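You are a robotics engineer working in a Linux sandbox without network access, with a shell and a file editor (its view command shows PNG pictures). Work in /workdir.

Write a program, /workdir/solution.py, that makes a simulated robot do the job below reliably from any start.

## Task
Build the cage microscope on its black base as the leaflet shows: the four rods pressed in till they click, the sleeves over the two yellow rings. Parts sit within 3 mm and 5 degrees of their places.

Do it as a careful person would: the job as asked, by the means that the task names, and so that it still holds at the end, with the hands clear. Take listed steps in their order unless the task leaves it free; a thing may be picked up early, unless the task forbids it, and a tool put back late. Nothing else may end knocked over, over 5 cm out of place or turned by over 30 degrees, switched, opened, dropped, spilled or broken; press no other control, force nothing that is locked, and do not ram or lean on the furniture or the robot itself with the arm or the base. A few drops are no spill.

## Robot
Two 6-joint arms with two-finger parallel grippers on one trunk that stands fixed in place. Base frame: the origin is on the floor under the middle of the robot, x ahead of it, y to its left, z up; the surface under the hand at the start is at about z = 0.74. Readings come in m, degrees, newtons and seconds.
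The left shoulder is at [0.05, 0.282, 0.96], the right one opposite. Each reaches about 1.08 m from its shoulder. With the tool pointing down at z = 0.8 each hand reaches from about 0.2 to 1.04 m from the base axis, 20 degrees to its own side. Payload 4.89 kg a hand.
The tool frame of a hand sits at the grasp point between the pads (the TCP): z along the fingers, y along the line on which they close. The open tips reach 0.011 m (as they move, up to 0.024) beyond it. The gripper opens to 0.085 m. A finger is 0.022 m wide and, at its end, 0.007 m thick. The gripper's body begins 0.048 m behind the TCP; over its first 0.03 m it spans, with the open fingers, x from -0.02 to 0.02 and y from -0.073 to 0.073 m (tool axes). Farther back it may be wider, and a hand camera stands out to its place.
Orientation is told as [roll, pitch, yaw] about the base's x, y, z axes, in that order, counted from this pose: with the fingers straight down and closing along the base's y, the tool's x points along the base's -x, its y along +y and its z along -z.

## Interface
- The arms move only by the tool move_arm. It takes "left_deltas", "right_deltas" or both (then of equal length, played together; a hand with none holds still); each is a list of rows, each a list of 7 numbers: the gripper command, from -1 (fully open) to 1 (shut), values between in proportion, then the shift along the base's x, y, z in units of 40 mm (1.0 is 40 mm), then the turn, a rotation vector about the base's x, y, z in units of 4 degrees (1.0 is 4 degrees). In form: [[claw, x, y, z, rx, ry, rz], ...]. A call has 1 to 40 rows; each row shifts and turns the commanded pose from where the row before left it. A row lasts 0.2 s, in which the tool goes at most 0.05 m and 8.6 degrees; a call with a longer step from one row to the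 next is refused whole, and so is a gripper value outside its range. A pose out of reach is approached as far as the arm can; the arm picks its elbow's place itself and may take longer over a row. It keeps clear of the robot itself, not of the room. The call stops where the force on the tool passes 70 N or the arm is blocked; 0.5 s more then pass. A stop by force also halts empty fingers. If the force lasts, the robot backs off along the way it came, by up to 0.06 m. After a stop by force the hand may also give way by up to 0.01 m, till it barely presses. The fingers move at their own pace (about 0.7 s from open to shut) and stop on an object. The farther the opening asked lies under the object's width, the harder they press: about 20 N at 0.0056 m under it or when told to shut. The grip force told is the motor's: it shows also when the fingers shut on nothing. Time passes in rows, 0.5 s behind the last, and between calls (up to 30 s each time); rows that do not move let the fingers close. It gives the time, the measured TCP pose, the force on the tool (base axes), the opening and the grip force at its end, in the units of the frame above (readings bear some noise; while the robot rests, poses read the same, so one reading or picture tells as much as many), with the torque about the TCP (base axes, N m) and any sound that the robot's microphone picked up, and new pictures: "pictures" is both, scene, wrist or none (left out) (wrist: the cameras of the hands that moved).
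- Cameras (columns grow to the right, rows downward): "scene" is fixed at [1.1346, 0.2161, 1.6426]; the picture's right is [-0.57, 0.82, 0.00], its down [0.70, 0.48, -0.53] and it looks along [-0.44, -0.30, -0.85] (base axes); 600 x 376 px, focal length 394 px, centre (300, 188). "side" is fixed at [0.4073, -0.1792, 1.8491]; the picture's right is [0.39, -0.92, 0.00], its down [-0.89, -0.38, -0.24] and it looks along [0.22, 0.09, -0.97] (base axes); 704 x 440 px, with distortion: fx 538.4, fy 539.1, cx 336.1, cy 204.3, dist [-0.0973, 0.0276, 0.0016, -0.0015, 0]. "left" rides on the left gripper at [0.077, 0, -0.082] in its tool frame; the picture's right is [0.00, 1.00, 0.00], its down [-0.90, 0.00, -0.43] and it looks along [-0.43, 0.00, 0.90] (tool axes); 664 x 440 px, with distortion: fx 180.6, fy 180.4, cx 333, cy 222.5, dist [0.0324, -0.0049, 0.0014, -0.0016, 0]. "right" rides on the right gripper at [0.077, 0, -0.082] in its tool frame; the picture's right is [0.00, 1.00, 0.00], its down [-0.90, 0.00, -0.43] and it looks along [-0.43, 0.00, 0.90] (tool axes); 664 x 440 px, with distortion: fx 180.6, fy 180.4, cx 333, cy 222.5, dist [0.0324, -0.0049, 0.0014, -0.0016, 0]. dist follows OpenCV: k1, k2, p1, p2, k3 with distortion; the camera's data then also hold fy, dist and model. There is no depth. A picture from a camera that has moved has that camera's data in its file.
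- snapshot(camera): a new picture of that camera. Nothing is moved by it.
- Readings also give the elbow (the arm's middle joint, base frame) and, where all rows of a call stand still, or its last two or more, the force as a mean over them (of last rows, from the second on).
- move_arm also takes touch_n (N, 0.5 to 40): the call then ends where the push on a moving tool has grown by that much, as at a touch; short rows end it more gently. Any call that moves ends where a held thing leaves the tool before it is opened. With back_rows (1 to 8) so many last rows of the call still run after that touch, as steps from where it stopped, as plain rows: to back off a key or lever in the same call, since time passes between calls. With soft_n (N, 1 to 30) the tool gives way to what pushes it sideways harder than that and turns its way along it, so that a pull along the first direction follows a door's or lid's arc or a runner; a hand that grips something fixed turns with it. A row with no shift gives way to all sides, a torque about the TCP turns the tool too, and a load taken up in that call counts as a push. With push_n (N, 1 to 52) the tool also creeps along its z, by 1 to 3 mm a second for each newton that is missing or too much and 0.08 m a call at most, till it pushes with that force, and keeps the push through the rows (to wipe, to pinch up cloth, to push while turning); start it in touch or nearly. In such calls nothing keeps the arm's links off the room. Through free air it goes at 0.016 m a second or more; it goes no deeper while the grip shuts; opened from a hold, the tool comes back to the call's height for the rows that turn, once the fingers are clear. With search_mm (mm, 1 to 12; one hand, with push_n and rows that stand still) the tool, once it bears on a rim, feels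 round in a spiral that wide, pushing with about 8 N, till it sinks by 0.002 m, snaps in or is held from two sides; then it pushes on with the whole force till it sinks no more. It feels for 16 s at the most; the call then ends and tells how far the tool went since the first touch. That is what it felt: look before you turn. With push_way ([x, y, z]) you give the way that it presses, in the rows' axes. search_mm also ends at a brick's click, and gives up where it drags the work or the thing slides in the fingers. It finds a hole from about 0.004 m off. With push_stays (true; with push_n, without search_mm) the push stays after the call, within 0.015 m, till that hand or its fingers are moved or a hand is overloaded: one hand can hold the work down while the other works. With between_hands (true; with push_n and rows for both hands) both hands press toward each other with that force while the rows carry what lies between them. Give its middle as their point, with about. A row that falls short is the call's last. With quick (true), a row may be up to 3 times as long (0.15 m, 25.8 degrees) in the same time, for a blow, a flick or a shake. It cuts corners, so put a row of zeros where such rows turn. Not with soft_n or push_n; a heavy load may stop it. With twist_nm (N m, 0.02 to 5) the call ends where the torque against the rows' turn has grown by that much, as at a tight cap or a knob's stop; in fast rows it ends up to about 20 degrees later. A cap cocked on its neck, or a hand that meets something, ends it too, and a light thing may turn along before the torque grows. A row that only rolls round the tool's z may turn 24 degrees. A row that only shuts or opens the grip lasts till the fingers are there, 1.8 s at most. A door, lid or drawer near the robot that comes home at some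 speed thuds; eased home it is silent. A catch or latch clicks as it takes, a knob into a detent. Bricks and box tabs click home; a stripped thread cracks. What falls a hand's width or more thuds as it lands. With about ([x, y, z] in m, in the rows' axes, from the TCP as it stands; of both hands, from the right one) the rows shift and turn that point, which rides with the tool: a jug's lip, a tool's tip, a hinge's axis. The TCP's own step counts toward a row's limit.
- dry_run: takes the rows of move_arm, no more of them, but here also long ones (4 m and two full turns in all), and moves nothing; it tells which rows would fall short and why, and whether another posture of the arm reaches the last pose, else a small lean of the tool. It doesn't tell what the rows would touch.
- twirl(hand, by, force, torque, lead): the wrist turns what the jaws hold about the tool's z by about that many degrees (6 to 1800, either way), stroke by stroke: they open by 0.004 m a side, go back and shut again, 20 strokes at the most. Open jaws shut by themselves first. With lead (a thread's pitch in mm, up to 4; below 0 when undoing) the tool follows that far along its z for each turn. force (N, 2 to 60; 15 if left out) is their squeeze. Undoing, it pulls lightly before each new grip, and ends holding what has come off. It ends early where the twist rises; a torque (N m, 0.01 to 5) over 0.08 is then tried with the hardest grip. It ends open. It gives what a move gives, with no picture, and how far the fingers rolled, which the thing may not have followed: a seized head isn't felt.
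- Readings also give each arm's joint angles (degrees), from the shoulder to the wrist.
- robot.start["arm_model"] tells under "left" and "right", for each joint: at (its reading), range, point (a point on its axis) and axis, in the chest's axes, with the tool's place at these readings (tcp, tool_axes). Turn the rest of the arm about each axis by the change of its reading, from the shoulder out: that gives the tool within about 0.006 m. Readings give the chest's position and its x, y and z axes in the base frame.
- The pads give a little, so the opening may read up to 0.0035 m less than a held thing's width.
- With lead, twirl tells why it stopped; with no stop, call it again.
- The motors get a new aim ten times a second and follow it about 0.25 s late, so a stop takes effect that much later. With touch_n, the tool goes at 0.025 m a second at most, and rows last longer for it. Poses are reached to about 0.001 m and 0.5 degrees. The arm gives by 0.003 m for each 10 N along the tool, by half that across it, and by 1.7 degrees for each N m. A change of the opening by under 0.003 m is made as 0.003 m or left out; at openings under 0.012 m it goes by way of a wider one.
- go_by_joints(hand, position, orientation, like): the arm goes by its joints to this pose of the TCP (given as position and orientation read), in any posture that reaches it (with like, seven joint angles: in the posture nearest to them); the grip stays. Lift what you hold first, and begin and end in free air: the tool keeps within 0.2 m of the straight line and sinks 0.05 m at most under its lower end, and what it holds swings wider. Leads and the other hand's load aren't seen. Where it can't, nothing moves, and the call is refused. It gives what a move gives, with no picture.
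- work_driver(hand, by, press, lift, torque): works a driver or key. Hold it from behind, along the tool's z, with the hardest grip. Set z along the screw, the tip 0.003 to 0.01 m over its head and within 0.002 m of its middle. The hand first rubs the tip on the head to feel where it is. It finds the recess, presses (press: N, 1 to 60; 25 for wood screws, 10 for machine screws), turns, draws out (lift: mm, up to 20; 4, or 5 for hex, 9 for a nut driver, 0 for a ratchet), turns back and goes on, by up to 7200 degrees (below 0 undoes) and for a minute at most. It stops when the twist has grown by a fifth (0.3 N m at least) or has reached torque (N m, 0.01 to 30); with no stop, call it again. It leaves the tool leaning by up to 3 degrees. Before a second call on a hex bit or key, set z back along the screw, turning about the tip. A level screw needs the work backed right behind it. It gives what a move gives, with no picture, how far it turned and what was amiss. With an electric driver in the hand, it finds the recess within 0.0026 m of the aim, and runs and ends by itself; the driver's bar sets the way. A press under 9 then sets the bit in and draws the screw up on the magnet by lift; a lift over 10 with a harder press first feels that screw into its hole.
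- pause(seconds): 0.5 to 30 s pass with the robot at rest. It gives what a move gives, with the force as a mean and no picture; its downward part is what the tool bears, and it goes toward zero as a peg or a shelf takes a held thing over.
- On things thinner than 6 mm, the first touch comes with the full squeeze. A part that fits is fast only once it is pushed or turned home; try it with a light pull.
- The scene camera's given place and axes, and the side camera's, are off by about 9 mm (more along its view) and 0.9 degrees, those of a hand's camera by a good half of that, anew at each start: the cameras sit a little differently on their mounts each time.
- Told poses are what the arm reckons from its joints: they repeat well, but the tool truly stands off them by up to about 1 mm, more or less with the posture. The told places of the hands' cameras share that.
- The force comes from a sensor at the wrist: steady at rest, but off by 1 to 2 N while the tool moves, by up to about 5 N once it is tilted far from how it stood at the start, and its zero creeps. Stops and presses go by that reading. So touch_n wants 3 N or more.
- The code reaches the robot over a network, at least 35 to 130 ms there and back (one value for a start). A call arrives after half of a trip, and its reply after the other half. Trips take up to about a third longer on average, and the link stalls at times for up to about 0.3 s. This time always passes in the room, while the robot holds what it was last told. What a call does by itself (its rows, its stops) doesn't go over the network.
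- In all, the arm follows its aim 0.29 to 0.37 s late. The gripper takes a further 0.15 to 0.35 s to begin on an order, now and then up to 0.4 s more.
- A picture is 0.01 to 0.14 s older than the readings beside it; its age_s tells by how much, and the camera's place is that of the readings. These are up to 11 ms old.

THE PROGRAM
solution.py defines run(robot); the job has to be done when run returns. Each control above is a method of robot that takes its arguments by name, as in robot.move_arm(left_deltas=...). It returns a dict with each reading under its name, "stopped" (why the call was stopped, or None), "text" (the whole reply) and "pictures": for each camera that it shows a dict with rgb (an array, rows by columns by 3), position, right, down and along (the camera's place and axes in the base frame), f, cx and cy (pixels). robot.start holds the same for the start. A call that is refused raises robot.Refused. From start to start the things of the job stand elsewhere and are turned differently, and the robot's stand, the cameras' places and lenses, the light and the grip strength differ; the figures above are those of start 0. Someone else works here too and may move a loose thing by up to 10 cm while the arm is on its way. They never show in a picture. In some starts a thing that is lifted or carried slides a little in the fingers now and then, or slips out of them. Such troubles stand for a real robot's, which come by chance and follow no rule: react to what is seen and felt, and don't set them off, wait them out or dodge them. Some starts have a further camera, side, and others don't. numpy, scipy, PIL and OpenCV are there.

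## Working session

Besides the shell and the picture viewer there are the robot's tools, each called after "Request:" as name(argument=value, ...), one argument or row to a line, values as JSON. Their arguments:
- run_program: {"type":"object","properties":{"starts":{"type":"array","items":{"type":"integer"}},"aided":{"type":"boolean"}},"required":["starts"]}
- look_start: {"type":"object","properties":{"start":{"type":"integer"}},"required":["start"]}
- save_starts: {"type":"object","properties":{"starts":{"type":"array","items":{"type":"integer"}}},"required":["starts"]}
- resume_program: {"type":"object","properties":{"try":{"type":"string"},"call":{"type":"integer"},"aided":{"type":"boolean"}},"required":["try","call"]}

Start 0 reads:
time_s: 0.0
left_position: [0.6084, 0.2466, 1.0457]
left_orientation: [0.0, 0.0, -0.1]
left_ft_force: [0.0, 0.0, 0.0]
left_wrist_torque: [0.0, 0.0, 0.0]
left_finger_gap: 0.0851
left_grip_force: 0.0
left_joint angles: [4.0, 10.5, 0.0, 92.8, 103.3, 90.0, 4.0]
left_elbow: [0.1373, 0.4071, 1.378]
right_position: [0.5952, -0.2516, 1.0527]
right_orientation: [0.0, 0.0, 0.0]
right_ft_force: [0.0, 0.0, 0.0]
right_wrist_torque: [0.0, 0.0, 0.0]
right_finger_gap: 0.0851
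right_grip_force: 0.0
right_joint angles: [3.7, 8.4, 0.0, 94.1, 102.5, 90.0, 3.6]
right_elbow: [0.1219, -0.409, 1.3799]
chest position: [-0.0, 0.0001, 0.96]
chest axes: [[1.0, -0.0004, 0.0], [0.0004, 1.0, 0.0], [0.0, 0.0, 1.0]]
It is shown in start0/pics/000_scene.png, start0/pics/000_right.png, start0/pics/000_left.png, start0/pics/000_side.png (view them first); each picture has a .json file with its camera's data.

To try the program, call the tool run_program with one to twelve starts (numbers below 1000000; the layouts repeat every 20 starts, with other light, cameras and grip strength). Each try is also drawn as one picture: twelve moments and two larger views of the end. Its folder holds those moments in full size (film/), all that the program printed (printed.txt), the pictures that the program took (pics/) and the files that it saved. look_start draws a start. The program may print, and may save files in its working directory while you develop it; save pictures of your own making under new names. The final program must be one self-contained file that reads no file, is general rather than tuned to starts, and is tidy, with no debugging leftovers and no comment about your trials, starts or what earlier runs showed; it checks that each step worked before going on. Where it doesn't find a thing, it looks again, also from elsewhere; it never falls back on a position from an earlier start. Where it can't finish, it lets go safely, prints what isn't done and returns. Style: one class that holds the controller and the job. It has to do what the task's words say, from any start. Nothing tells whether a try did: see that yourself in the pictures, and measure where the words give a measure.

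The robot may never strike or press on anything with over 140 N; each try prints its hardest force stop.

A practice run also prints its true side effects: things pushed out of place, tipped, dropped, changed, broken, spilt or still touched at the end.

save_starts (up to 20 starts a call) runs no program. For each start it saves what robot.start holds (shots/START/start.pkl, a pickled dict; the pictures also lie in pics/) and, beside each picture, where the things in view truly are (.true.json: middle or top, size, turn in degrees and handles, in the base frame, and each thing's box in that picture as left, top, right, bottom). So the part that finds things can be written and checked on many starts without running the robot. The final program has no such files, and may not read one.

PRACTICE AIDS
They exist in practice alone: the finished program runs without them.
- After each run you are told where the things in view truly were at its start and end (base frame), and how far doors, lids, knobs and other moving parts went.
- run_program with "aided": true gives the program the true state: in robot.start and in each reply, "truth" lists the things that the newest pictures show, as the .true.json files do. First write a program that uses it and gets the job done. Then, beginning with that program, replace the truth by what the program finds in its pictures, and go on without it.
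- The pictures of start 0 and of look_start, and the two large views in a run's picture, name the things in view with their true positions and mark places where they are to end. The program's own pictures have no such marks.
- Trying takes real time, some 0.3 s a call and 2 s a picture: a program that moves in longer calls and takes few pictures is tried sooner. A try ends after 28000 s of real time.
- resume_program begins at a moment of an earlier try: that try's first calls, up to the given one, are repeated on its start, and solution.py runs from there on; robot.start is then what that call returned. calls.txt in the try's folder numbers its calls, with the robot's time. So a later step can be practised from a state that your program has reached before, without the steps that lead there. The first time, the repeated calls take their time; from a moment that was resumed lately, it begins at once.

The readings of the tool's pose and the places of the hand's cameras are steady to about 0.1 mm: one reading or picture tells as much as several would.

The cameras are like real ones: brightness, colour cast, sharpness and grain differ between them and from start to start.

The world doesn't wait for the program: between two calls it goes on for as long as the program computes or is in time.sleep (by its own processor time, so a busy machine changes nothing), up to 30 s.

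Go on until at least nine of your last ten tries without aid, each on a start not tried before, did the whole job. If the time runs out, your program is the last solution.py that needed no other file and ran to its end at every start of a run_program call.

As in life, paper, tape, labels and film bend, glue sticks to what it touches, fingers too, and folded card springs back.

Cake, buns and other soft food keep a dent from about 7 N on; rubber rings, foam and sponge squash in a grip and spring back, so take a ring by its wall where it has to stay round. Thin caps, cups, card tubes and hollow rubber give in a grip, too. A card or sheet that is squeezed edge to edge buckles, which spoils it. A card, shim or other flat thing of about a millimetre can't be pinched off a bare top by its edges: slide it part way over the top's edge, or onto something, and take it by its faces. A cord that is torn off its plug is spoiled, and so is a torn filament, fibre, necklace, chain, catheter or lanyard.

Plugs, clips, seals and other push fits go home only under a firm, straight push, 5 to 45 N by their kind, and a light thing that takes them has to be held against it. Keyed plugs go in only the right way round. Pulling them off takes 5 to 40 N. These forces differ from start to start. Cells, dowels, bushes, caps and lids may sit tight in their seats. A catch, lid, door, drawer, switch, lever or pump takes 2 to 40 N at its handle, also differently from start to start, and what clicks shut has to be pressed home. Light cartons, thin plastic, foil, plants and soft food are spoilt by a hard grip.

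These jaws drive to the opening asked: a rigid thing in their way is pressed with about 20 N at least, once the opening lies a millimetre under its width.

```bash
cd /workdir; ls -laR . | head -50; cat start0/pics/*.json; nproc; free -g; python3 -c "import cv2,scipy,numpy,sys;print(cv2.__version__,scipy.__version__,numpy.__version__,sys.version)"
```

```text
.:
total 16
drwxr-xr-x  4 agent agent 4096 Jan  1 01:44 .
drwxr-xr-x 22 root  root  4096 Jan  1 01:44 ..
drwxr-xr-x  2 agent agent 4096 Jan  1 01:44 pics
drwxr-xr-x  3 agent agent 4096 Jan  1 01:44 start0

./pics:
total 8
drwxr-xr-x 2 agent agent 4096 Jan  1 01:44 .
drwxr-xr-x 4 agent agent 4096 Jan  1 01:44 ..

./start0:
total 12
drwxr-xr-x 3 agent agent 4096 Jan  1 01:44 .
drwxr-xr-x 4 agent agent 4096 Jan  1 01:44 ..
drwxr-xr-x 2 agent agent 4096 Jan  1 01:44 pics

./start0/pics:
total 1784
drwxr-xr-x 2 agent agent   4096 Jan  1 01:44 .
drwxr-xr-x 3 agent agent   4096 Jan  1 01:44 ..
-rw-r--r-- 1 agent agent    274 Jan  1  1970 000_left.json
-rw-r--r-- 1 agent agent 465549 Jan  1  1970 000_left.png
-rw-r--r-- 1 agent agent    276 Jan  1  1970 000_right.json
-rw-r--r-- 1 agent agent 443759 Jan  1  1970 000_right.png
-rw-r--r-- 1 agent agent    197 Jan  1  1970 000_scene.json
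-rw-r--r-- 1 agent agent 421344 Jan  1  1970 000_scene.png
-rw-r--r-- 1 agent agent    276 Jan  1  1970 000_side.json
-rw-r--r-- 1 agent agent 464598 Jan  1  1970 000_side.png
{"position": [0.5311, 0.2465, 1.1273], "right": [0.0013, 1.0, 0.0004], "down": [0.9027, -0.0013, 0.4303], "along": [0.4303, -0.0002, -0.9027], "f": 180.6, "cx": 333.0, "cy": 222.5, "fy": 180.4, "dist": [0.0324, -0.0049, 0.0014, -0.0016, 0], "model": "radial", "age_s": 0.08}{"position": [0.5181, -0.2516, 1.1352], "right": [-0.0002, 1.0, 0.0004], "down": [0.9028, -0.0001, 0.4301], "along": [0.4301, 0.0005, -0.9028], "f": 180.6, "cx": 333.0, "cy": 222.5, "fy": 180.4, "dist": [0.0324, -0.0049, 0.0014, -0.0016, 0], "model": "radial", "age_s": 0.086}{"position": [1.1346, 0.2161, 1.6426], "right": [-0.5651, 0.825, 0.0], "down": [0.7008, 0.4801, -0.5276], "along": [-0.4353, -0.2982, -0.8495], "f": 394.2, "cx": 300.0, "cy": 188.0, "age_s": 0.073}{"position": [0.4073, -0.1792, 1.8491], "right": [0.3896, -0.921, 0.0], "down": [-0.8943, -0.3783, -0.2389], "along": [0.2201, 0.0931, -0.971], "f": 538.4, "cx": 336.1, "cy": 204.3, "fy": 539.1, "dist": [-0.0973, 0.0276, 0.0016, -0.0015, 0], "model": "radial", "age_s": 0.078}2
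               total        used        free      shared  buff/cache   available
Mem:               3           0           3           0           0           3
Swap:              0           0           0
4.12.0 1.16.1 2.3.5 3.13.15 (main, Aug  5 2026, 12:25:43) [GCC 15.3.0]
```

View /workdir/start0/pics/000_scene.png

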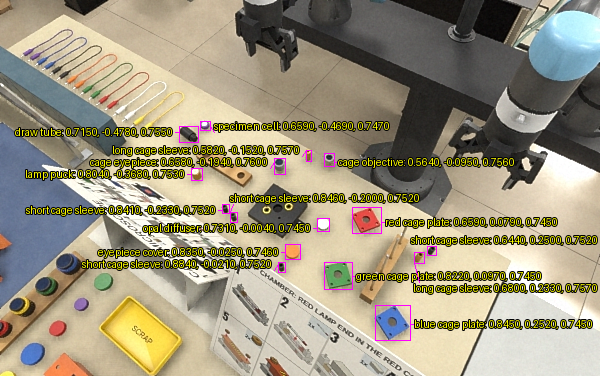

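View /workdir/start0/pics/000_right.png

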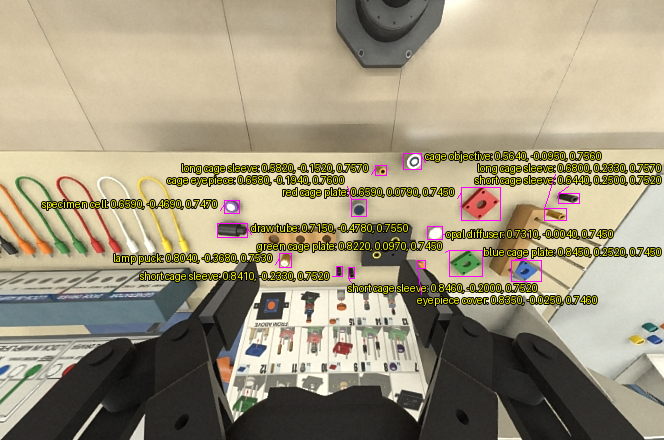

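View /workdir/start0/pics/000_left.png

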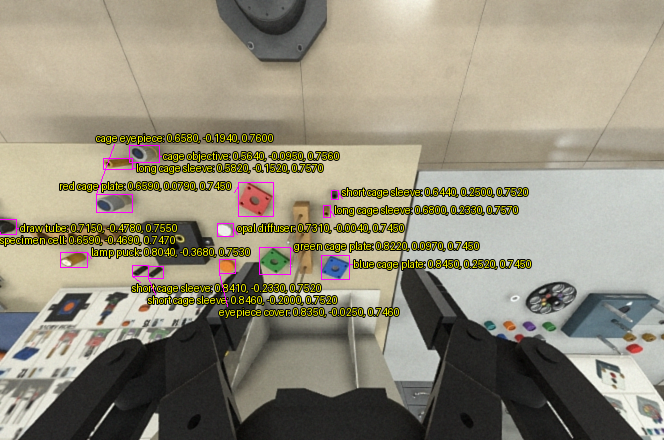

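View /workdir/start0/pics/000_side.png

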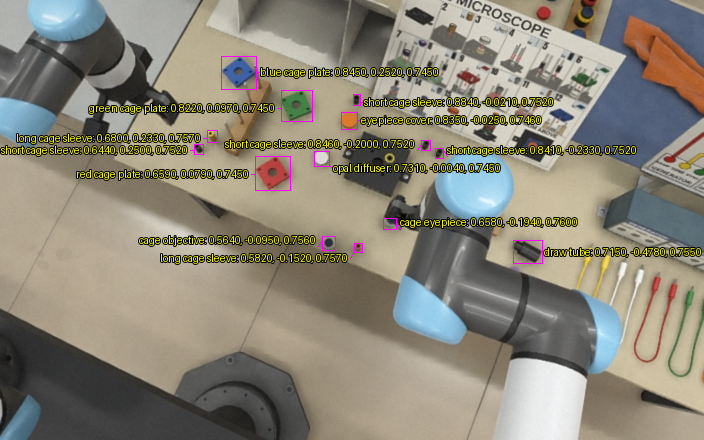

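Request:
save_starts(
  starts=[0,1,2,3,4,5,6,7,8,9,10,11,12,13,14,15,16,17,18,19],
)

```text
shots/0: start.pkl, pics/000_scene.true.json, pics/000_right.true.json, pics/000_left.true.json, pics/000_side.true.json
shots/1: start.pkl, pics/000_scene.true.json, pics/000_right.true.json, pics/000_left.true.json, pics/000_side.true.json
shots/2: start.pkl, pics/000_scene.true.json, pics/000_right.true.json, pics/000_left.true.json, pics/000_side.true.json
shots/3: start.pkl, pics/000_scene.true.json, pics/000_right.true.json, pics/000_left.true.json, pics/000_side.true.json
shots/4: start.pkl, pics/000_scene.true.json, pics/000_right.true.json, pics/000_left.true.json, pics/000_side.true.json
shots/5: start.pkl, pics/000_scene.true.json, pics/000_right.true.json, pics/000_left.true.json, pics/000_side.true.json
shots/6: start.pkl, pics/000_scene.true.json, pics/000_right.true.json, pics/000_left.true.json, pics/000_side.true.json
shots/7: start.pkl, pics/000_scene.true.json, pics/000_right.true.json, pics/000_left.true.json, pics/000_side.true.json
shots/8: start.pkl, pics/000_scene.true.json, pics/000_right.true.json, pics/000_left.true.json, pics/000_side.true.json
shots/9: start.pkl, pics/000_scene.true.json, pics/000_right.true.json, pics/000_left.true.json, pics/000_side.true.json
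shots/10: start.pkl, pics/000_scene.true.json, pics/000_right.true.json, pics/000_left.true.json, pics/000_side.true.json
shots/11: start.pkl, pics/000_scene.true.json, pics/000_right.true.json, pics/000_left.true.json, pics/000_side.true.json
shots/12: start.pkl, pics/000_scene.true.json, pics/000_right.true.json, pics/000_left.true.json, pics/000_side.true.json
shots/13: start.pkl, pics/000_scene.true.json, pics/000_right.true.json, pics/000_left.true.json, pics/000_side.true.json
shots/14: start.pkl, pics/000_scene.true.json, pics/000_right.true.json, pics/000_left.true.json, pics/000_side.true.json
shots/15: start.pkl, pics/000_scene.true.json, pics/000_right.true.json, pics/000_left.true.json, pics/000_side.true.json
shots/16: start.pkl, pics/000_scene.true.json, pics/000_right.true.json, pics/000_left.true.json, pics/000_side.true.json
shots/17: start.pkl, pics/000_scene.true.json, pics/000_right.true.json, pics/000_left.true.json, pics/000_side.true.json
shots/18: start.pkl, pics/000_scene.true.json, pics/000_right.true.json, pics/000_left.true.json, pics/000_side.true.json
shots/19: start.pkl, pics/000_scene.true.json, pics/000_right.true.json, pics/000_left.true.json, pics/000_side.true.json
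```

```bash
cd /workdir; ls -la . shots shots/0 shots/0/pics 2>/dev/null | head -80
```

```text
.:
total 20
drwxr-xr-x  5 agent agent 4096 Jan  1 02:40 .
drwxr-xr-x 22 root  root  4096 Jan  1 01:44 ..
drwxr-xr-x  2 agent agent 4096 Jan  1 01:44 pics
drwxr-xr-x 22 agent agent 4096 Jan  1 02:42 shots
drwxr-xr-x  3 agent agent 4096 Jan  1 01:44 start0

shots:
total 88
drwxr-xr-x 22 agent agent 4096 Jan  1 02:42 .
drwxr-xr-x  5 agent agent 4096 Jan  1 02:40 ..
drwxr-xr-x  3 agent agent 4096 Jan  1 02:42 0
drwxr-xr-x  3 agent agent 4096 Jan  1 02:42 1
drwxr-xr-x  3 agent agent 4096 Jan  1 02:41 10
drwxr-xr-x  3 agent agent 4096 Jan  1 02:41 11
drwxr-xr-x  3 agent agent 4096 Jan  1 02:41 12
drwxr-xr-x  3 agent agent 4096 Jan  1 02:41 13
drwxr-xr-x  3 agent agent 4096 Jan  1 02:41 14
drwxr-xr-x  3 agent agent 4096 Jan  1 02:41 15
drwxr-xr-x  3 agent agent 4096 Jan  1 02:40 16
drwxr-xr-x  3 agent agent 4096 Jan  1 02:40 17
drwxr-xr-x  3 agent agent 4096 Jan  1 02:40 18
drwxr-xr-x  3 agent agent 4096 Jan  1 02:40 19
drwxr-xr-x  3 agent agent 4096 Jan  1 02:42 2
drwxr-xr-x  3 agent agent 4096 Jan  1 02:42 3
drwxr-xr-x  3 agent agent 4096 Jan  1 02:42 4
drwxr-xr-x  3 agent agent 4096 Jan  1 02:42 5
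drwxr-xr-x  3 agent agent 4096 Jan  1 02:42 6
drwxr-xr-x  3 agent agent 4096 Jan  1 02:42 7
drwxr-xr-x  3 agent agent 4096 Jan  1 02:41 8
drwxr-xr-x  3 agent agent 4096 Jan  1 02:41 9

shots/0:
total 3300
drwxr-xr-x  3 agent agent    4096 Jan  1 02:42 .
drwxr-xr-x 22 agent agent    4096 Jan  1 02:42 ..
drwxr-xr-x  2 agent agent    4096 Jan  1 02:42 pics
-rw-r--r--  1 agent agent 3364396 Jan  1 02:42 start.pkl

shots/0/pics:
total 1760
drwxr-xr-x 2 agent agent   4096 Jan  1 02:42 .
drwxr-xr-x 3 agent agent   4096 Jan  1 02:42 ..
-rw-r--r-- 1 agent agent    274 Jan  1  1970 000_left.json
-rw-r--r-- 1 agent agent 455403 Jan  1  1970 000_left.png
-rw-r--r-- 1 agent agent   2793 Jan  1  1970 000_left.true.json
-rw-r--r-- 1 agent agent    276 Jan  1  1970 000_right.json
-rw-r--r-- 1 agent agent 434341 Jan  1  1970 000_right.png
-rw-r--r-- 1 agent agent   2798 Jan  1  1970 000_right.true.json
-rw-r--r-- 1 agent agent    197 Jan  1  1970 000_scene.json
-rw-r--r-- 1 agent agent 407357 Jan  1  1970 000_scene.png
-rw-r--r-- 1 agent agent   2827 Jan  1  1970 000_scene.true.json
-rw-r--r-- 1 agent agent    276 Jan  1  1970 000_side.json
-rw-r--r-- 1 agent agent 452469 Jan  1  1970 000_side.png
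-rw-r--r-- 1 agent agent   2765 Jan  1  1970 000_side.true.json
```

```bash
cd /workdir; cat shots/0/pics/000_scene.true.json; echo; python3 -c "
import pickle
s=pickle.load(open('shots/0/start.pkl','rb'))
for k,v in s.items():
    if k=='pictures':
        for c,p in v.items(): print(c,{a:(b if a!='rgb' else b.shape) for a,b in p.items()})
    else: print(k,repr(v))
"
```

```text
{"time_s": 0.0, "things": [{"name": "lamp puck", "centre": [0.804, -0.368, 0.753], "size": [0.024, 0.024, 0.026], "yaw": 24.0, "tilt": 0, "foot_top_z": [0.74, 0.766], "box": [191, 168, 202, 180]}, {"name": "opal diffuser", "centre": [0.731, -0.004, 0.745], "size": [0.031, 0.031, 0.011], "yaw": 6.0, "tilt": 0, "foot_top_z": [0.74, 0.751], "box": [317, 218, 329, 231]}, {"name": "short cage sleeve", "centre": [0.841, -0.233, 0.752], "size": [0.014, 0.014, 0.025], "yaw": 119.0, "tilt": 0, "foot_top_z": [0.74, 0.765], "box": [222, 204, 229, 213]}, {"name": "short cage sleeve", "centre": [0.644, 0.25, 0.752], "size": [0.014, 0.014, 0.025], "yaw": -80.0, "tilt": 0, "foot_top_z": [0.74, 0.765], "box": [427, 246, 436, 255]}, {"name": "green cage plate", "centre": [0.822, 0.097, 0.745], "size": [0.054, 0.054, 0.01], "yaw": -43.0, "tilt": 0, "foot_top_z": [0.74, 0.75], "box": [324, 262, 352, 289]}, {"name": "short cage sleeve", "centre": [0.846, -0.2, 0.752], "size": [0.014, 0.014, 0.025], "yaw": 170.0, "tilt": 0, "foot_top_z": [0.74, 0.765], "box": [230, 212, 237, 222]}, {"name": "short cage sleeve", "centre": [0.884, -0.021, 0.752], "size": [0.014, 0.014, 0.025], "yaw": 52.0, "tilt": 0, "foot_top_z": [0.74, 0.765], "box": [278, 262, 285, 272]}, {"name": "red cage plate", "centre": [0.659, 0.079, 0.745], "size": [0.054, 0.054, 0.01], "yaw": 147.0, "tilt": 0, "foot_top_z": [0.74, 0.75], "box": [352, 207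, 381, 233]}, {"name": "long cage sleeve", "centre": [0.68, 0.233, 0.757], "size": [0.014, 0.014, 0.035], "yaw": 70.0, "tilt": 0, "foot_top_z": [0.74, 0.775], "box": [414, 252, 424, 263]}, {"name": "long cage sleeve", "centre": [0.582, -0.152, 0.757], "size": [0.014, 0.014, 0.035], "yaw": 22.0, "tilt": 0, "foot_top_z": [0.74, 0.775], "box": [306, 150, 311, 161]}, {"name": "blue cage plate", "centre": [0.845, 0.252, 0.745], "size": [0.054, 0.054, 0.01], "yaw": -26.0, "tilt": 0, "foot_top_z": [0.74, 0.75], "box": [375, 305, 410, 340]}, {"name": "specimen cell", "centre": [0.659, -0.469, 0.747], "size": [0.027, 0.027, 0.015], "yaw": 109.0, "tilt": 0, "foot_top_z": [0.74, 0.755], "box": [200, 121, 210, 130]}, {"name": "cage objective", "centre": [0.564, -0.095, 0.756], "size": [0.027, 0.027, 0.033], "yaw": -129.0, "tilt": 0, "foot_top_z": [0.74, 0.773], "box": [324, 153, 334, 166]}, {"name": "draw tube", "centre": [0.715, -0.478, 0.755], "size": [0.03, 0.03, 0.054], "yaw": 174.0, "tilt": 90, "foot_top_z": [0.734, 0.776], "box": [179, 126, 198, 142]}, {"name": "cage eyepiece", "centre": [0.658, -0.194, 0.76], "size": [0.029, 0.029, 0.04], "yaw": 101.0, "tilt": 0, "foot_top_z": [0.74, 0.78], "box": [274, 158, 285, 174]}, {"name": "eyepiece cover", "centre": [0.835, -0.025, 0.746], "size": [0.036, 0.036, 0.012], "yaw": -154.0, "tilt": 0, "foot_top_z": [0.74, 0.752], "box": [285, 244, 300, 259]}]}
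stopped None
text 'time_s: 0.0\nleft_position: [0.6084, 0.2466, 1.0457]\nleft_orientation: [0.0, 0.0, -0.1]\nleft_ft_force: [0.0, 0.0, 0.0]\nleft_wrist_torque: [0.0, 0.0, 0.0]\nleft_finger_gap: 0.0851\nleft_grip_force: 0.0\nleft_joint angles: [4.0, 10.5, 0.0, 92.8, 103.3, 90.0, 4.0]\nleft_elbow: [0.1373, 0.4071, 1.378]\nright_position: [0.5952, -0.2516, 1.0527]\nright_orientation: [0.0, 0.0, 0.0]\nright_ft_force: [0.0, 0.0, 0.0]\nright_wrist_torque: [0.0, 0.0, 0.0]\nright_finger_gap: 0.0851\nright_grip_force: 0.0\nright_joint angles: [3.7, 8.4, 0.0, 94.1, 102.5, 90.0, 3.6]\nright_elbow: [0.1219, -0.409, 1.3799]\nchest position: [-0.0, 0.0001, 0.96]\nchest axes: [[1.0, -0.0004, 0.0], [0.0004, 1.0, 0.0], [0.0, 0.0, 1.0]]'
time_s 0.0
left_position [0.6084, 0.2466, 1.0457]
left_orientation [0.0, 0.0, -0.1]
left_ft_force [0.0, 0.0, 0.0]
left_wrist_torque [0.0, 0.0, 0.0]
left_finger_gap 0.0851
left_grip_force 0.0
left_joint angles [4.0, 10.5, 0.0, 92.8, 103.3, 90.0, 4.0]
left_elbow [0.1373, 0.4071, 1.378]
right_position [0.5952, -0.2516, 1.0527]
right_orientation [0.0, 0.0, 0.0]
right_ft_force [0.0, 0.0, 0.0]
right_wrist_torque [0.0, 0.0, 0.0]
right_finger_gap 0.0851
right_grip_force 0.0
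right_joint angles [3.7, 8.4, 0.0, 94.1, 102.5, 90.0, 3.6]
right_elbow [0.1219, -0.409, 1.3799]
chest position [-0.0, 0.0001, 0.96]
chest axes [[1.0, -0.0004, 0.0], [0.0004, 1.0, 0.0], [0.0, 0.0, 1.0]]
scene {'position': array([1.1346, 0.2161, 1.6426]), 'right': array([-0.5651,  0.825 ,  0.    ]), 'down': array([ 0.7008,  0.4801, -0.5276]), 'along': array([-0.4353, -0.2982, -0.8495]), 'f': 394.2, 'cx': 300.0, 'cy': 188.0, 'age_s': 0.073, 'rgb': (376, 600, 3)}
right {'position': array([ 0.5181, -0.2516,  1.1352]), 'right': array([-2.e-04,  1.e+00,  4.e-04]), 'down': array([ 9.028e-01, -1.000e-04,  4.301e-01]), 'along': array([ 4.301e-01,  5.000e-04, -9.028e-01]), 'f': 180.6, 'cx': 333.0, 'cy': 222.5, 'fy': 180.4, 'dist': array([ 0.0324, -0.0049,  0.0014, -0.0016,  0.    ]), 'model': 'radial', 'age_s': 0.086, 'rgb': (440, 664, 3)}
left {'position': array([0.5311, 0.2465, 1.1273]), 'right': array([1.3e-03, 1.0e+00, 4.0e-04]), 'down': array([ 0.9027, -0.0013,  0.4303]), 'along': array([ 4.303e-01, -2.000e-04, -9.027e-01]), 'f': 180.6, 'cx': 333.0, 'cy': 222.5, 'fy': 180.4, 'dist': array([ 0.0324, -0.0049,  0.0014, -0.0016,  0.    ]), 'model': 'radial', 'age_s': 0.08, 'rgb': (440, 664, 3)}
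side {'position': array([ 0.4073, -0.1792,  1.8491]), 'right': array([ 0.3896, -0.921 ,  0.    ]), 'down': array([-0.8943, -0.3783, -0.2389]), 'along': array([ 0.2201,  0.0931, -0.971 ]), 'f': 538.4, 'cx': 336.1, 'cy': 204.3, 'fy': 539.1, 'dist': array([-0.0973,  0.0276,  0.0016, -0.0015,  0.    ]), 'model': 'radial', 'age_s': 0.078, 'rgb': (440, 704, 3)}
arm_model {'left': {'at': [4.04, 10.53, 0.0, 92.75, 103.26, 89.98, 3.99], 'range': [[-170.0, 170.0], [-95.0, 112.0], [0.0, 0.0], [2.0, 164.0], [-66.0, 273.0], [-170.0, 170.0], [-175.0, 175.0]], 'point': [[0.06, 0.42, 0.0], [0.0503, 0.2823, 0.0], [0.0503, 0.2823, 0.0], [0.137, 0.4075, 0.4178], [0.5176, 0.3807, 0.3278], [0.5086, 0.254, 0.3278], [0.6083, 0.2469, 0.2277]], 'axis': [[0.0, 0.0, -1.0], [0.0704, 0.9975, 0.0], [0.0, 0.0, 0.0], [0.0704, 0.9975, 0.0], [-0.0704, -0.9975, 0.0], [0.9975, -0.0704, -0.0004], [0.0004, 0.0002, 1.0]], 'slides': [False, False, False, False, False, False, False], 'tcp': [0.6083, 0.2469, 0.0857], 'tool_axes': [[-1.0, 0.0008, 0.0004], [0.0008, 1.0, -0.0002], [-0.0004, -0.0002, -1.0]]}, 'right': {'at': [3.67, 8.45, 0.0, 94.13, 102.54, 90.01, 3.64], 'range': [[-170.0, 170.0], [-95.0, 112.0], [0.0, 0.0], [2.0, 164.0], [-66.0, 273.0], [-170.0, 170.0], [-175.0, 175.0]], 'point': [[0.06, -0.42, 0.0], [0.0512, -0.2823, 0.0], [0.0512, -0.2823, 0.0], [0.1219, -0.409, 0.4204], [0.5037, -0.3846, 0.335], [0.4955, -0.2578, 0.335], [0.5953, -0.2514, 0.2349]], 'axis': [[0.0, 0.0, 1.0], [-0.0639, 0.998, 0.0], [0.0, 0.0, 0.0], [-0.0639, 0.998, 0.0], [0.0639, -0.998, 0.0], [-0.998, -0.0639, 0.0007], [-0.0007, -0.0002, -1.0]], 'slides': [False, False, False, False, False, False, False], 'tcp': [0.5952, -0.2515, 0.0929], 'tool_axes': [[-1.0, -0.0005, 0.0007], [-0.0005, 1.0, -0.0002], [-0.0007, -0.0002, -1.0]]}}
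```

```bash
cd /workdir; mkdir -p v; python3 -c "
import cv2
a=cv2.imread('shots/0/pics/000_side.png')
cv2.imwrite('v/a.png',cv2.resize(a[0:280,170:640],None,fx=3.2,fy=3.2,interpolation=cv2.INTER_CUBIC))
a=cv2.imread('shots/0/pics/000_right.png')
cv2.imwrite('v/b.png',cv2.resize(a[140:420,190:600],None,fx=3.5,fy=3.5,interpolation=cv2.INTER_CUBIC))
"
```

```text
(no output)
```

View /workdir/v/a.png

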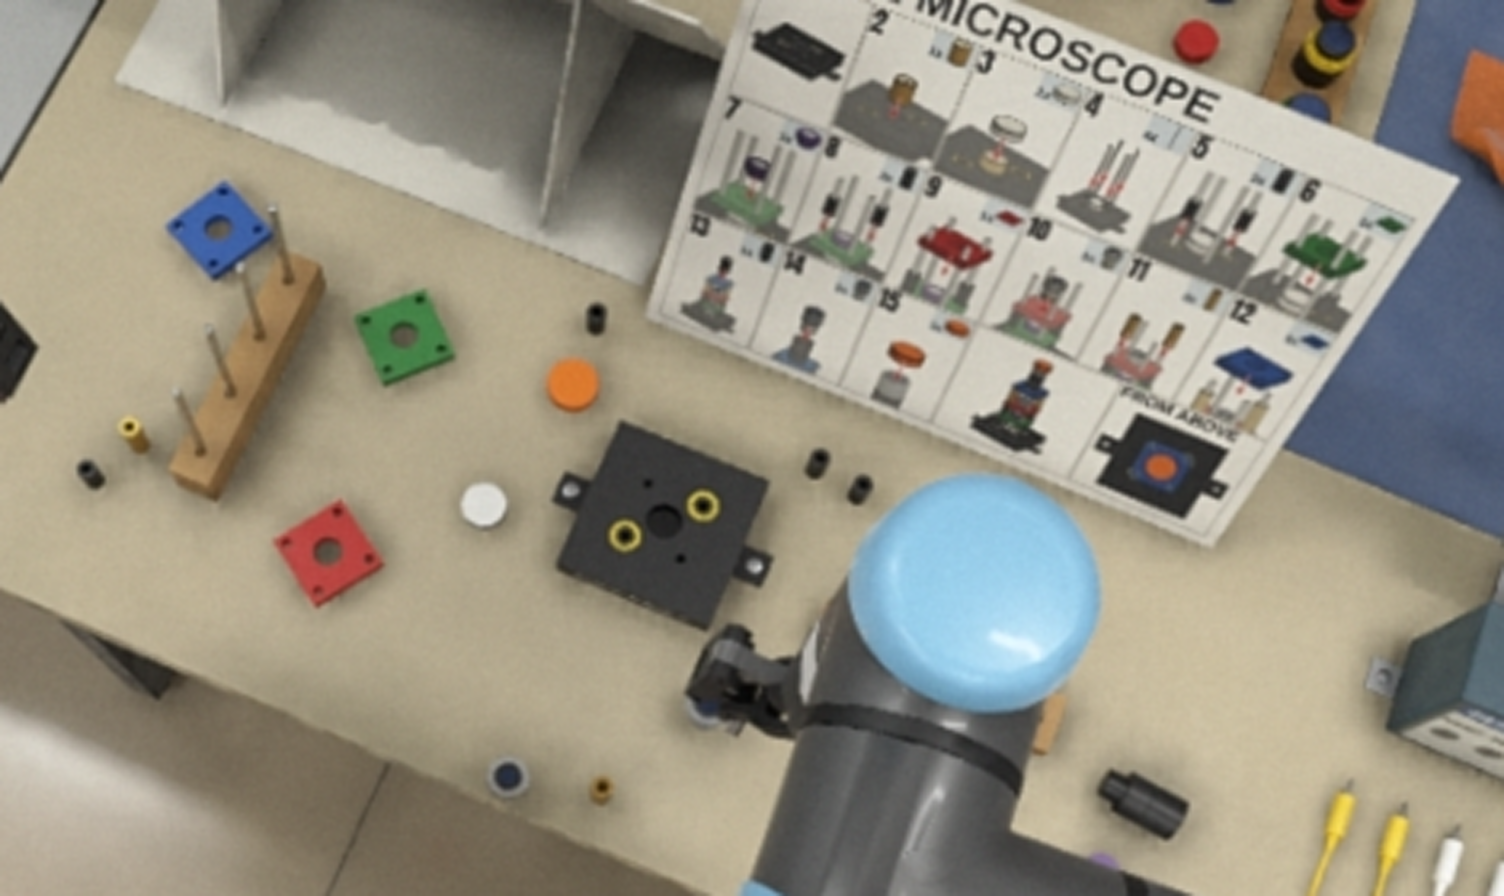

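View /workdir/v/b.png

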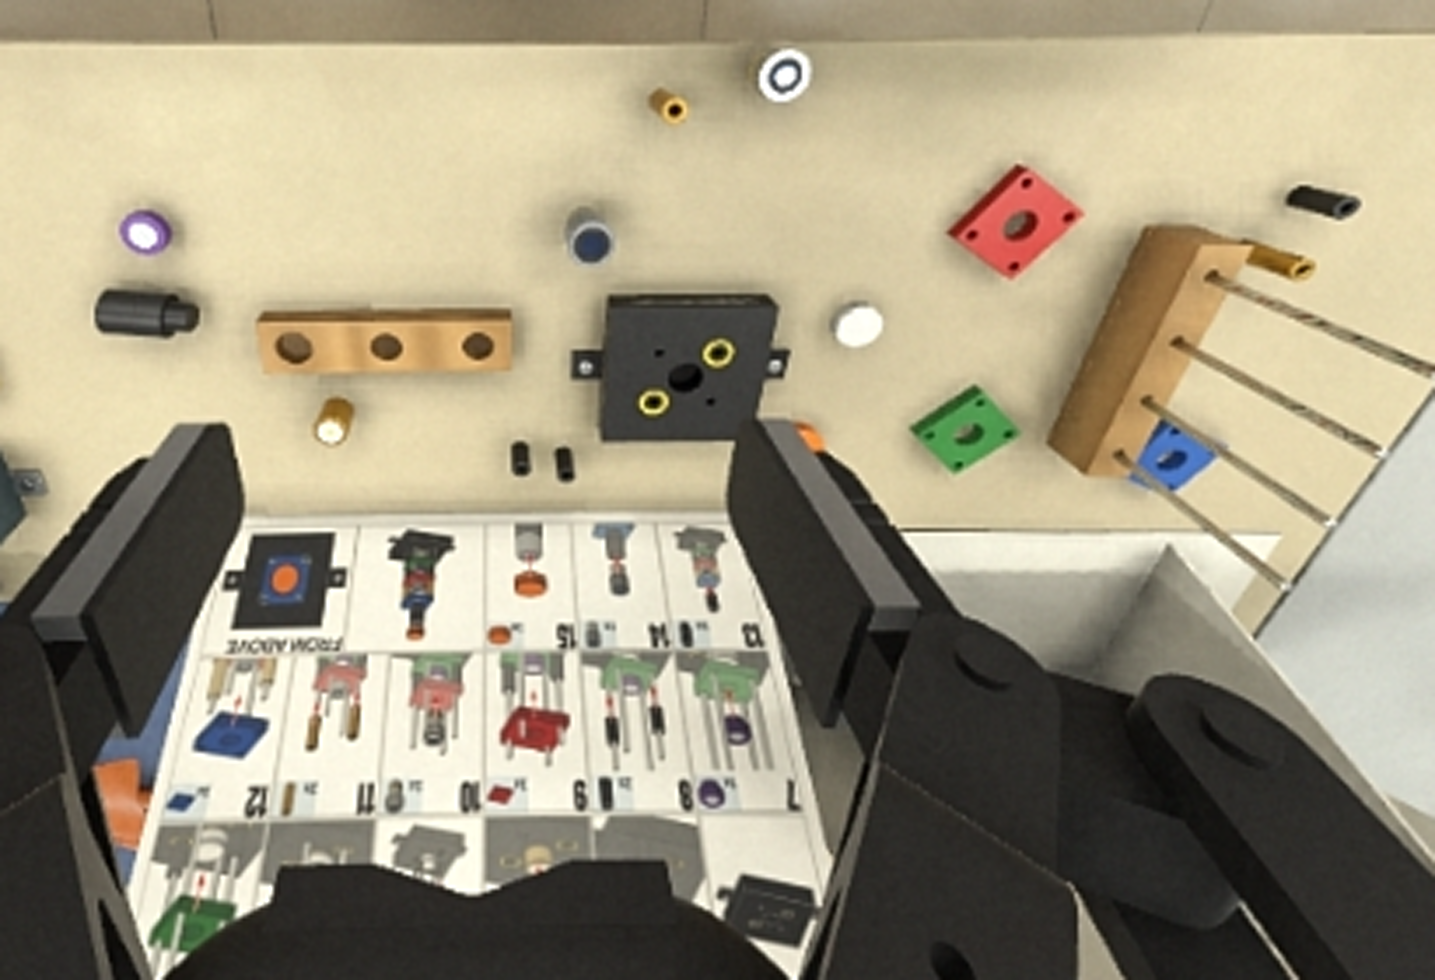

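```bash
cd /workdir; python3 -c "
import json,glob,pickle
for s in range(20):
    th={}
    for f in glob.glob(f'shots/{s}/pics/*.true.json'):
        for t in json.load(open(f))['things']:
            th[(t['name'],tuple(t['centre']))]=t
    st=pickle.load(open(f'shots/{s}/start.pkl','rb'))
    print('---',s,len(th),st['left_position'],st['right_position'],st['chest position'],list(st['pictures']))
    print('; '.join(f\"{k[0].replace('cage ','')} {t['centre'][0]:.3f},{t['centre'][1]:.3f},{t['centre'][2]:.3f}\"+(f' T{t[\"tilt\"]}' if t['tilt'] else '') for k,t in sorted(th.items())))
"
```

```text
--- 0 16 [0.6084, 0.2466, 1.0457] [0.5952, -0.2516, 1.0527] [-0.0, 0.0001, 0.96] ['scene', 'right', 'left', 'side']
blue plate 0.845,0.252,0.745; eyepiece 0.658,-0.194,0.760; objective 0.564,-0.095,0.756; draw tube 0.715,-0.478,0.755 T90; eyepiece cover 0.835,-0.025,0.746; green plate 0.822,0.097,0.745; lamp puck 0.804,-0.368,0.753; long sleeve 0.582,-0.152,0.757; long sleeve 0.680,0.233,0.757; opal diffuser 0.731,-0.004,0.745; red plate 0.659,0.079,0.745; short sleeve 0.644,0.250,0.752; short sleeve 0.841,-0.233,0.752; short sleeve 0.846,-0.200,0.752; short sleeve 0.884,-0.021,0.752; specimen cell 0.659,-0.469,0.747
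--- 1 16 [0.5543, 0.0817, 1.0229] [0.5489, -0.4033, 1.0875] [0.0, -0.0, 0.96] ['scene', 'right', 'left', 'side']
blue plate 0.684,0.048,0.745; eyepiece 0.492,-0.139,0.760; objective 0.676,-0.053,0.756; draw tube 0.570,-0.153,0.767; eyepiece cover 0.660,-0.542,0.746; green plate 0.519,-0.073,0.745; lamp puck 0.575,-0.411,0.753; long sleeve 0.603,0.073,0.757; long sleeve 0.614,-0.087,0.757; opal diffuser 0.500,-0.347,0.745; red plate 0.685,0.218,0.745; short sleeve 0.543,0.078,0.752; short sleeve 0.570,-0.238,0.752; short sleeve 0.572,0.220,0.752; short sleeve 0.622,-0.010,0.752; specimen cell 0.531,-0.284,0.747
--- 2 16 [0.5884, 0.1127, 1.0054] [0.531, -0.4045, 1.0247] [0.0001, -0.0, 0.96] ['scene', 'right', 'left', 'side']
blue plate 0.474,0.033,0.745; eyepiece 0.711,-0.391,0.760; objective 0.522,-0.304,0.756; draw tube 0.680,-0.284,0.767; eyepiece cover 0.469,-0.081,0.746; green plate 0.489,-0.236,0.745; lamp puck 0.714,-0.186,0.753; long sleeve 0.548,0.062,0.757; long sleeve 0.637,-0.077,0.757; opal diffuser 0.440,-0.162,0.745; red plate 0.604,-0.001,0.745; short sleeve 0.485,0.113,0.752; short sleeve 0.540,-0.076,0.752; short sleeve 0.594,0.079,0.752; short sleeve 0.649,0.213,0.752; specimen cell 0.497,-0.389,0.747
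--- 3 16 [0.6102, 0.1733, 1.0611] [0.5336, -0.2979, 1.0185] [0.0, -0.0, 0.9602] ['scene', 'right', 'left', 'side']
blue plate 0.689,0.004,0.745; eyepiece 0.465,-0.343,0.760; objective 0.481,-0.044,0.756; draw tube 0.644,-0.421,0.767; eyepiece cover 0.510,-0.167,0.746; green plate 0.584,0.063,0.745; lamp puck 0.658,-0.320,0.753; long sleeve 0.526,-0.105,0.757; long sleeve 0.726,0.112,0.757; opal diffuser 0.680,-0.247,0.745; red plate 0.659,0.283,0.745; short sleeve 0.431,0.194,0.752; short sleeve 0.501,0.007,0.752; short sleeve 0.531,-0.240,0.752; short sleeve 0.531,-0.061,0.752; specimen cell 0.706,-0.431,0.747
--- 4 16 [0.5611, 0.4116, 1.0715] [0.578, -0.1398, 1.0812] [0.0, 0.0001, 0.9599] ['scene', 'right', 'left', 'side']
blue plate 0.797,0.381,0.745; eyepiece 0.749,-0.143,0.760; objective 0.798,-0.043,0.756; draw tube 0.627,-0.087,0.767; eyepiece cover 0.773,-0.292,0.746; green plate 0.590,0.372,0.745; lamp puck 0.572,0.055,0.753; long sleeve 0.622,0.090,0.757; long sleeve 0.797,0.029,0.757; opal diffuser 0.571,-0.357,0.745; red plate 0.576,-0.021,0.745; short sleeve 0.628,-0.294,0.752; short sleeve 0.725,0.169,0.752; short sleeve 0.766,0.213,0.752; short sleeve 0.810,0.201,0.752; specimen cell 0.624,0.039,0.747
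--- 5 16 [0.6057, 0.1834, 1.036] [0.5963, -0.3816, 1.0527] [0.0001, -0.0, 0.96] ['scene', 'right', 'left', 'side']
blue plate 0.694,0.063,0.745; eyepiece 0.495,-0.212,0.760; objective 0.443,-0.235,0.756; draw tube 0.471,-0.125,0.767; eyepiece cover 0.642,-0.487,0.746; green plate 0.459,0.017,0.745; lamp puck 0.697,-0.241,0.753; long sleeve 0.531,0.019,0.757; long sleeve 0.649,-0.005,0.757; opal diffuser 0.701,-0.185,0.745; red plate 0.607,0.063,0.745; short sleeve 0.480,0.093,0.752; short sleeve 0.503,-0.322,0.752; short sleeve 0.505,-0.057,0.752; short sleeve 0.734,0.162,0.752; specimen cell 0.573,-0.005,0.747
--- 6 16 [0.5953, 0.2095, 1.0723] [0.5838, -0.3465, 1.0585] [0.0, 0.0001, 0.9602] ['scene', 'right', 'left', 'side']
blue plate 0.625,0.228,0.745; eyepiece 0.678,-0.305,0.760; objective 0.854,-0.513,0.756; draw tube 0.860,-0.348,0.767; eyepiece cover 0.628,-0.467,0.746; green plate 0.816,0.035,0.745; lamp puck 0.856,-0.083,0.753; long sleeve 0.676,-0.145,0.757; long sleeve 0.890,0.039,0.757; opal diffuser 0.746,-0.526,0.745; red plate 0.730,0.223,0.745; short sleeve 0.611,0.039,0.752; short sleeve 0.638,-0.193,0.752; short sleeve 0.783,-0.276,0.752; short sleeve 0.825,0.178,0.752; specimen cell 0.653,-0.364,0.747
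--- 7 16 [0.5426, 0.141, 1.0682] [0.5476, -0.311, 0.986] [0.0002, 0.0001, 0.9599] ['scene', 'right', 'left', 'side']
blue plate 0.845,0.044,0.745; eyepiece 0.822,-0.478,0.760; objective 0.589,-0.286,0.756; draw tube 0.859,-0.267,0.767; eyepiece cover 0.784,-0.380,0.746; green plate 0.668,-0.003,0.745; lamp puck 0.648,-0.325,0.753; long sleeve 0.582,-0.028,0.757; long sleeve 0.708,0.177,0.757; opal diffuser 0.856,-0.379,0.745; red plate 0.854,0.239,0.745; short sleeve 0.597,0.071,0.752; short sleeve 0.728,-0.050,0.752; short sleeve 0.771,0.230,0.752; short sleeve 0.831,0.172,0.752; specimen cell 0.676,-0.232,0.747
--- 8 16 [0.596, 0.2711, 1.0478] [0.5263, -0.1922, 1.0842] [-0.0002, 0.0001, 0.9601] ['scene', 'right', 'left', 'side']
blue plate 0.743,0.418,0.745; eyepiece 0.538,-0.162,0.760; objective 0.601,-0.157,0.756; draw tube 0.595,0.069,0.767; eyepiece cover 0.674,0.081,0.746; green plate 0.802,0.100,0.745; lamp puck 0.752,-0.257,0.753; long sleeve 0.652,-0.062,0.757; long sleeve 0.813,0.325,0.757; opal diffuser 0.645,-0.369,0.745; red plate 0.603,0.170,0.745; short sleeve 0.547,0.047,0.752; short sleeve 0.615,-0.084,0.752; short sleeve 0.616,-0.016,0.752; short sleeve 0.824,0.248,0.752; specimen cell 0.566,-0.089,0.747
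--- 9 16 [0.6127, 0.3639, 1.0782] [0.6352, -0.1549, 1.0283] [-0.0, 0.0001, 0.9598] ['scene', 'right', 'left', 'side']
blue plate 0.678,0.080,0.745; eyepiece 0.508,0.045,0.760; objective 0.634,0.212,0.756; draw tube 0.500,-0.224,0.767; eyepiece cover 0.696,-0.192,0.746; green plate 0.590,0.139,0.745; lamp puck 0.509,-0.318,0.753; long sleeve 0.578,0.203,0.757; long sleeve 0.721,0.167,0.757; opal diffuser 0.481,-0.136,0.745; red plate 0.659,0.369,0.745; short sleeve 0.449,0.035,0.752; short sleeve 0.496,-0.014,0.752; short sleeve 0.658,-0.122,0.752; short sleeve 0.727,0.298,0.752; specimen cell 0.667,-0.392,0.747
--- 10 16 [0.51, 0.2327, 1.058] [0.5026, -0.2476, 1.0745] [0.0002, -0.0001, 0.9601] ['scene', 'right', 'left', 'side']
blue plate 0.723,-0.310,0.745; eyepiece 0.567,-0.350,0.760; objective 0.736,-0.055,0.756; draw tube 0.535,-0.405,0.767; eyepiece cover 0.752,-0.418,0.746; green plate 0.529,-0.039,0.745; lamp puck 0.505,-0.122,0.753; long sleeve 0.518,0.125,0.757; long sleeve 0.705,0.188,0.757; opal diffuser 0.760,-0.191,0.745; red plate 0.732,0.017,0.745; short sleeve 0.557,-0.105,0.752; short sleeve 0.588,-0.251,0.752; short sleeve 0.694,-0.045,0.752; short sleeve 0.761,-0.139,0.752; specimen cell 0.707,-0.507,0.747
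--- 11 16 [0.5511, 0.3449, 1.0383] [0.624, -0.1346, 0.9917] [-0.0001, 0.0002, 0.96] ['scene', 'right', 'left', 'side']
blue plate 0.707,0.179,0.745; eyepiece 0.688,-0.135,0.760; objective 0.581,-0.330,0.756; draw tube 0.698,-0.077,0.767; eyepiece cover 0.490,0.000,0.746; green plate 0.447,0.383,0.745; lamp puck 0.527,-0.249,0.753; long sleeve 0.599,0.216,0.757; long sleeve 0.732,0.243,0.757; opal diffuser 0.469,0.120,0.745; red plate 0.694,0.405,0.745; short sleeve 0.435,0.184,0.752; short sleeve 0.436,0.243,0.752; short sleeve 0.552,0.235,0.752; short sleeve 0.709,0.002,0.752; specimen cell 0.653,-0.270,0.747
--- 12 16 [0.6806, 0.3451, 1.0075] [0.5111, -0.2296, 1.0823] [-0.0001, 0.0, 0.96] ['scene', 'right', 'left', 'side']
blue plate 0.715,0.146,0.745; eyepiece 0.780,-0.259,0.760; objective 0.602,-0.149,0.756; draw tube 0.594,-0.085,0.767; eyepiece cover 0.604,-0.373,0.746; green plate 0.574,0.319,0.745; lamp puck 0.539,-0.219,0.753; long sleeve 0.541,-0.157,0.757; long sleeve 0.824,0.305,0.757; opal diffuser 0.810,-0.180,0.745; red plate 0.675,0.060,0.745; short sleeve 0.722,0.287,0.752; short sleeve 0.782,0.023,0.752; short sleeve 0.817,0.007,0.752; short sleeve 0.822,0.076,0.752; specimen cell 0.764,-0.318,0.747
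--- 13 16 [0.5977, 0.252, 1.0048] [0.6474, -0.2393, 1.089] [-0.0001, -0.0, 0.9601] ['scene', 'right', 'left', 'side']
blue plate 0.688,0.122,0.745; eyepiece 0.475,0.023,0.760; objective 0.453,-0.330,0.756; draw tube 0.718,-0.101,0.767; eyepiece cover 0.501,-0.209,0.746; green plate 0.702,0.215,0.745; lamp puck 0.714,-0.252,0.753; long sleeve 0.474,0.099,0.757; long sleeve 0.639,0.232,0.757; opal diffuser 0.443,-0.139,0.745; red plate 0.470,0.261,0.745; short sleeve 0.534,-0.126,0.752; short sleeve 0.570,-0.114,0.752; short sleeve 0.588,0.113,0.752; short sleeve 0.592,0.150,0.752; specimen cell 0.490,-0.042,0.747
--- 14 16 [0.5314, 0.1782, 1.0477] [0.6339, -0.2859, 1.0369] [-0.0001, 0.0, 0.9601] ['scene', 'right', 'left', 'side']
blue plate 0.647,0.127,0.745; eyepiece 0.563,-0.098,0.760; objective 0.692,-0.329,0.756; draw tube 0.728,0.054,0.755 T90; eyepiece cover 0.574,0.040,0.746; green plate 0.530,0.119,0.745; lamp puck 0.765,-0.319,0.753; long sleeve 0.515,0.227,0.757; long sleeve 0.654,0.368,0.757; opal diffuser 0.503,-0.297,0.745; red plate 0.725,0.166,0.745; short sleeve 0.501,-0.143,0.752; short sleeve 0.569,0.230,0.752; short sleeve 0.701,0.323,0.752; short sleeve 0.745,0.092,0.752; specimen cell 0.720,-0.125,0.747
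--- 15 16 [0.728, 0.3286, 0.9972] [0.5875, -0.2869, 1.0723] [-0.0001, -0.0, 0.9599] ['scene', 'right', 'left', 'side']
blue plate 0.574,0.354,0.745; eyepiece 0.702,-0.246,0.760; objective 0.560,-0.400,0.756; draw tube 0.542,-0.002,0.767; eyepiece cover 0.500,-0.136,0.746; green plate 0.515,-0.252,0.745; lamp puck 0.476,0.109,0.753; long sleeve 0.437,0.153,0.757; long sleeve 0.651,-0.204,0.757; opal diffuser 0.490,0.028,0.745; red plate 0.641,0.080,0.745; short sleeve 0.444,0.219,0.752; short sleeve 0.476,-0.020,0.752; short sleeve 0.570,0.282,0.752; short sleeve 0.682,0.006,0.752; specimen cell 0.691,-0.424,0.747
--- 16 16 [0.6885, 0.3563, 1.0675] [0.5354, -0.1653, 1.0895] [-0.0001, 0.0, 0.9601] ['scene', 'right', 'left', 'side']
blue plate 0.497,0.040,0.745; eyepiece 0.486,-0.068,0.760; objective 0.648,0.053,0.756; draw tube 0.538,-0.116,0.767; eyepiece cover 0.657,-0.145,0.746; green plate 0.668,0.182,0.745; lamp puck 0.440,-0.069,0.753; long sleeve 0.486,0.096,0.757; long sleeve 0.568,0.070,0.757; opal diffuser 0.419,-0.019,0.745; red plate 0.511,0.350,0.745; short sleeve 0.504,0.184,0.752; short sleeve 0.515,-0.175,0.752; short sleeve 0.548,0.147,0.752; short sleeve 0.698,-0.053,0.752; specimen cell 0.477,-0.349,0.747
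--- 17 16 [0.5976, 0.2897, 0.9847] [0.5878, -0.2071, 1.0233] [0.0, 0.0001, 0.96] ['scene', 'right', 'left', 'side']
blue plate 0.831,0.088,0.745; eyepiece 0.693,-0.127,0.760; objective 0.604,-0.244,0.756; draw tube 0.656,-0.222,0.767; eyepiece cover 0.817,-0.134,0.746; green plate 0.644,0.192,0.745; lamp puck 0.628,-0.144,0.753; long sleeve 0.584,0.000,0.757; long sleeve 0.789,0.378,0.757; opal diffuser 0.622,-0.082,0.745; red plate 0.803,0.172,0.745; short sleeve 0.624,0.261,0.752; short sleeve 0.668,-0.014,0.752; short sleeve 0.683,0.062,0.752; short sleeve 0.847,-0.045,0.752; specimen cell 0.782,-0.364,0.747
--- 18 16 [0.574, 0.3185, 1.0565] [0.5756, -0.1881, 1.0334] [0.0003, -0.0001, 0.96] ['scene', 'right', 'left', 'side']
blue plate 0.720,0.216,0.745; eyepiece 0.530,-0.210,0.760; objective 0.441,-0.096,0.756; draw tube 0.526,-0.116,0.767; eyepiece cover 0.681,-0.202,0.746; green plate 0.626,0.140,0.745; lamp puck 0.515,-0.313,0.753; long sleeve 0.444,0.269,0.757; long sleeve 0.549,-0.055,0.757; opal diffuser 0.502,-0.004,0.745; red plate 0.715,0.111,0.745; short sleeve 0.468,0.049,0.752; short sleeve 0.647,-0.154,0.752; short sleeve 0.709,-0.090,0.752; short sleeve 0.721,0.014,0.752; specimen cell 0.448,-0.252,0.747
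--- 19 16 [0.6143, 0.2679, 0.9874] [0.6122, -0.2751, 0.984] [0.0001, -0.0, 0.96] ['scene', 'right', 'left', 'side']
blue plate 0.562,0.143,0.745; eyepiece 0.753,-0.285,0.760; objective 0.518,-0.071,0.756; draw tube 0.579,-0.091,0.767; eyepiece cover 0.711,-0.431,0.746; green plate 0.698,0.067,0.745; lamp puck 0.555,-0.251,0.753; long sleeve 0.635,0.273,0.757; long sleeve 0.679,0.275,0.757; opal diffuser 0.519,-0.315,0.745; red plate 0.762,0.287,0.745; short sleeve 0.487,0.126,0.752; short sleeve 0.528,-0.001,0.752; short sleeve 0.675,0.316,0.752; short sleeve 0.742,-0.206,0.752; specimen cell 0.529,0.047,0.747
```

```bash
cd /workdir; python3 -c "
import cv2,numpy as np
for k in range(2):
    ims=[cv2.imread(f'shots/{s}/pics/000_side.png') for s in range(k*10,k*10+9)]
    ims=[cv2.resize(i,(660,412)) for i in ims]
    cv2.imwrite(f'v/side{k}.png',np.vstack([np.hstack(ims[r*3:r*3+3]) for r in range(3)]))
"
```

```text
(no output)
```

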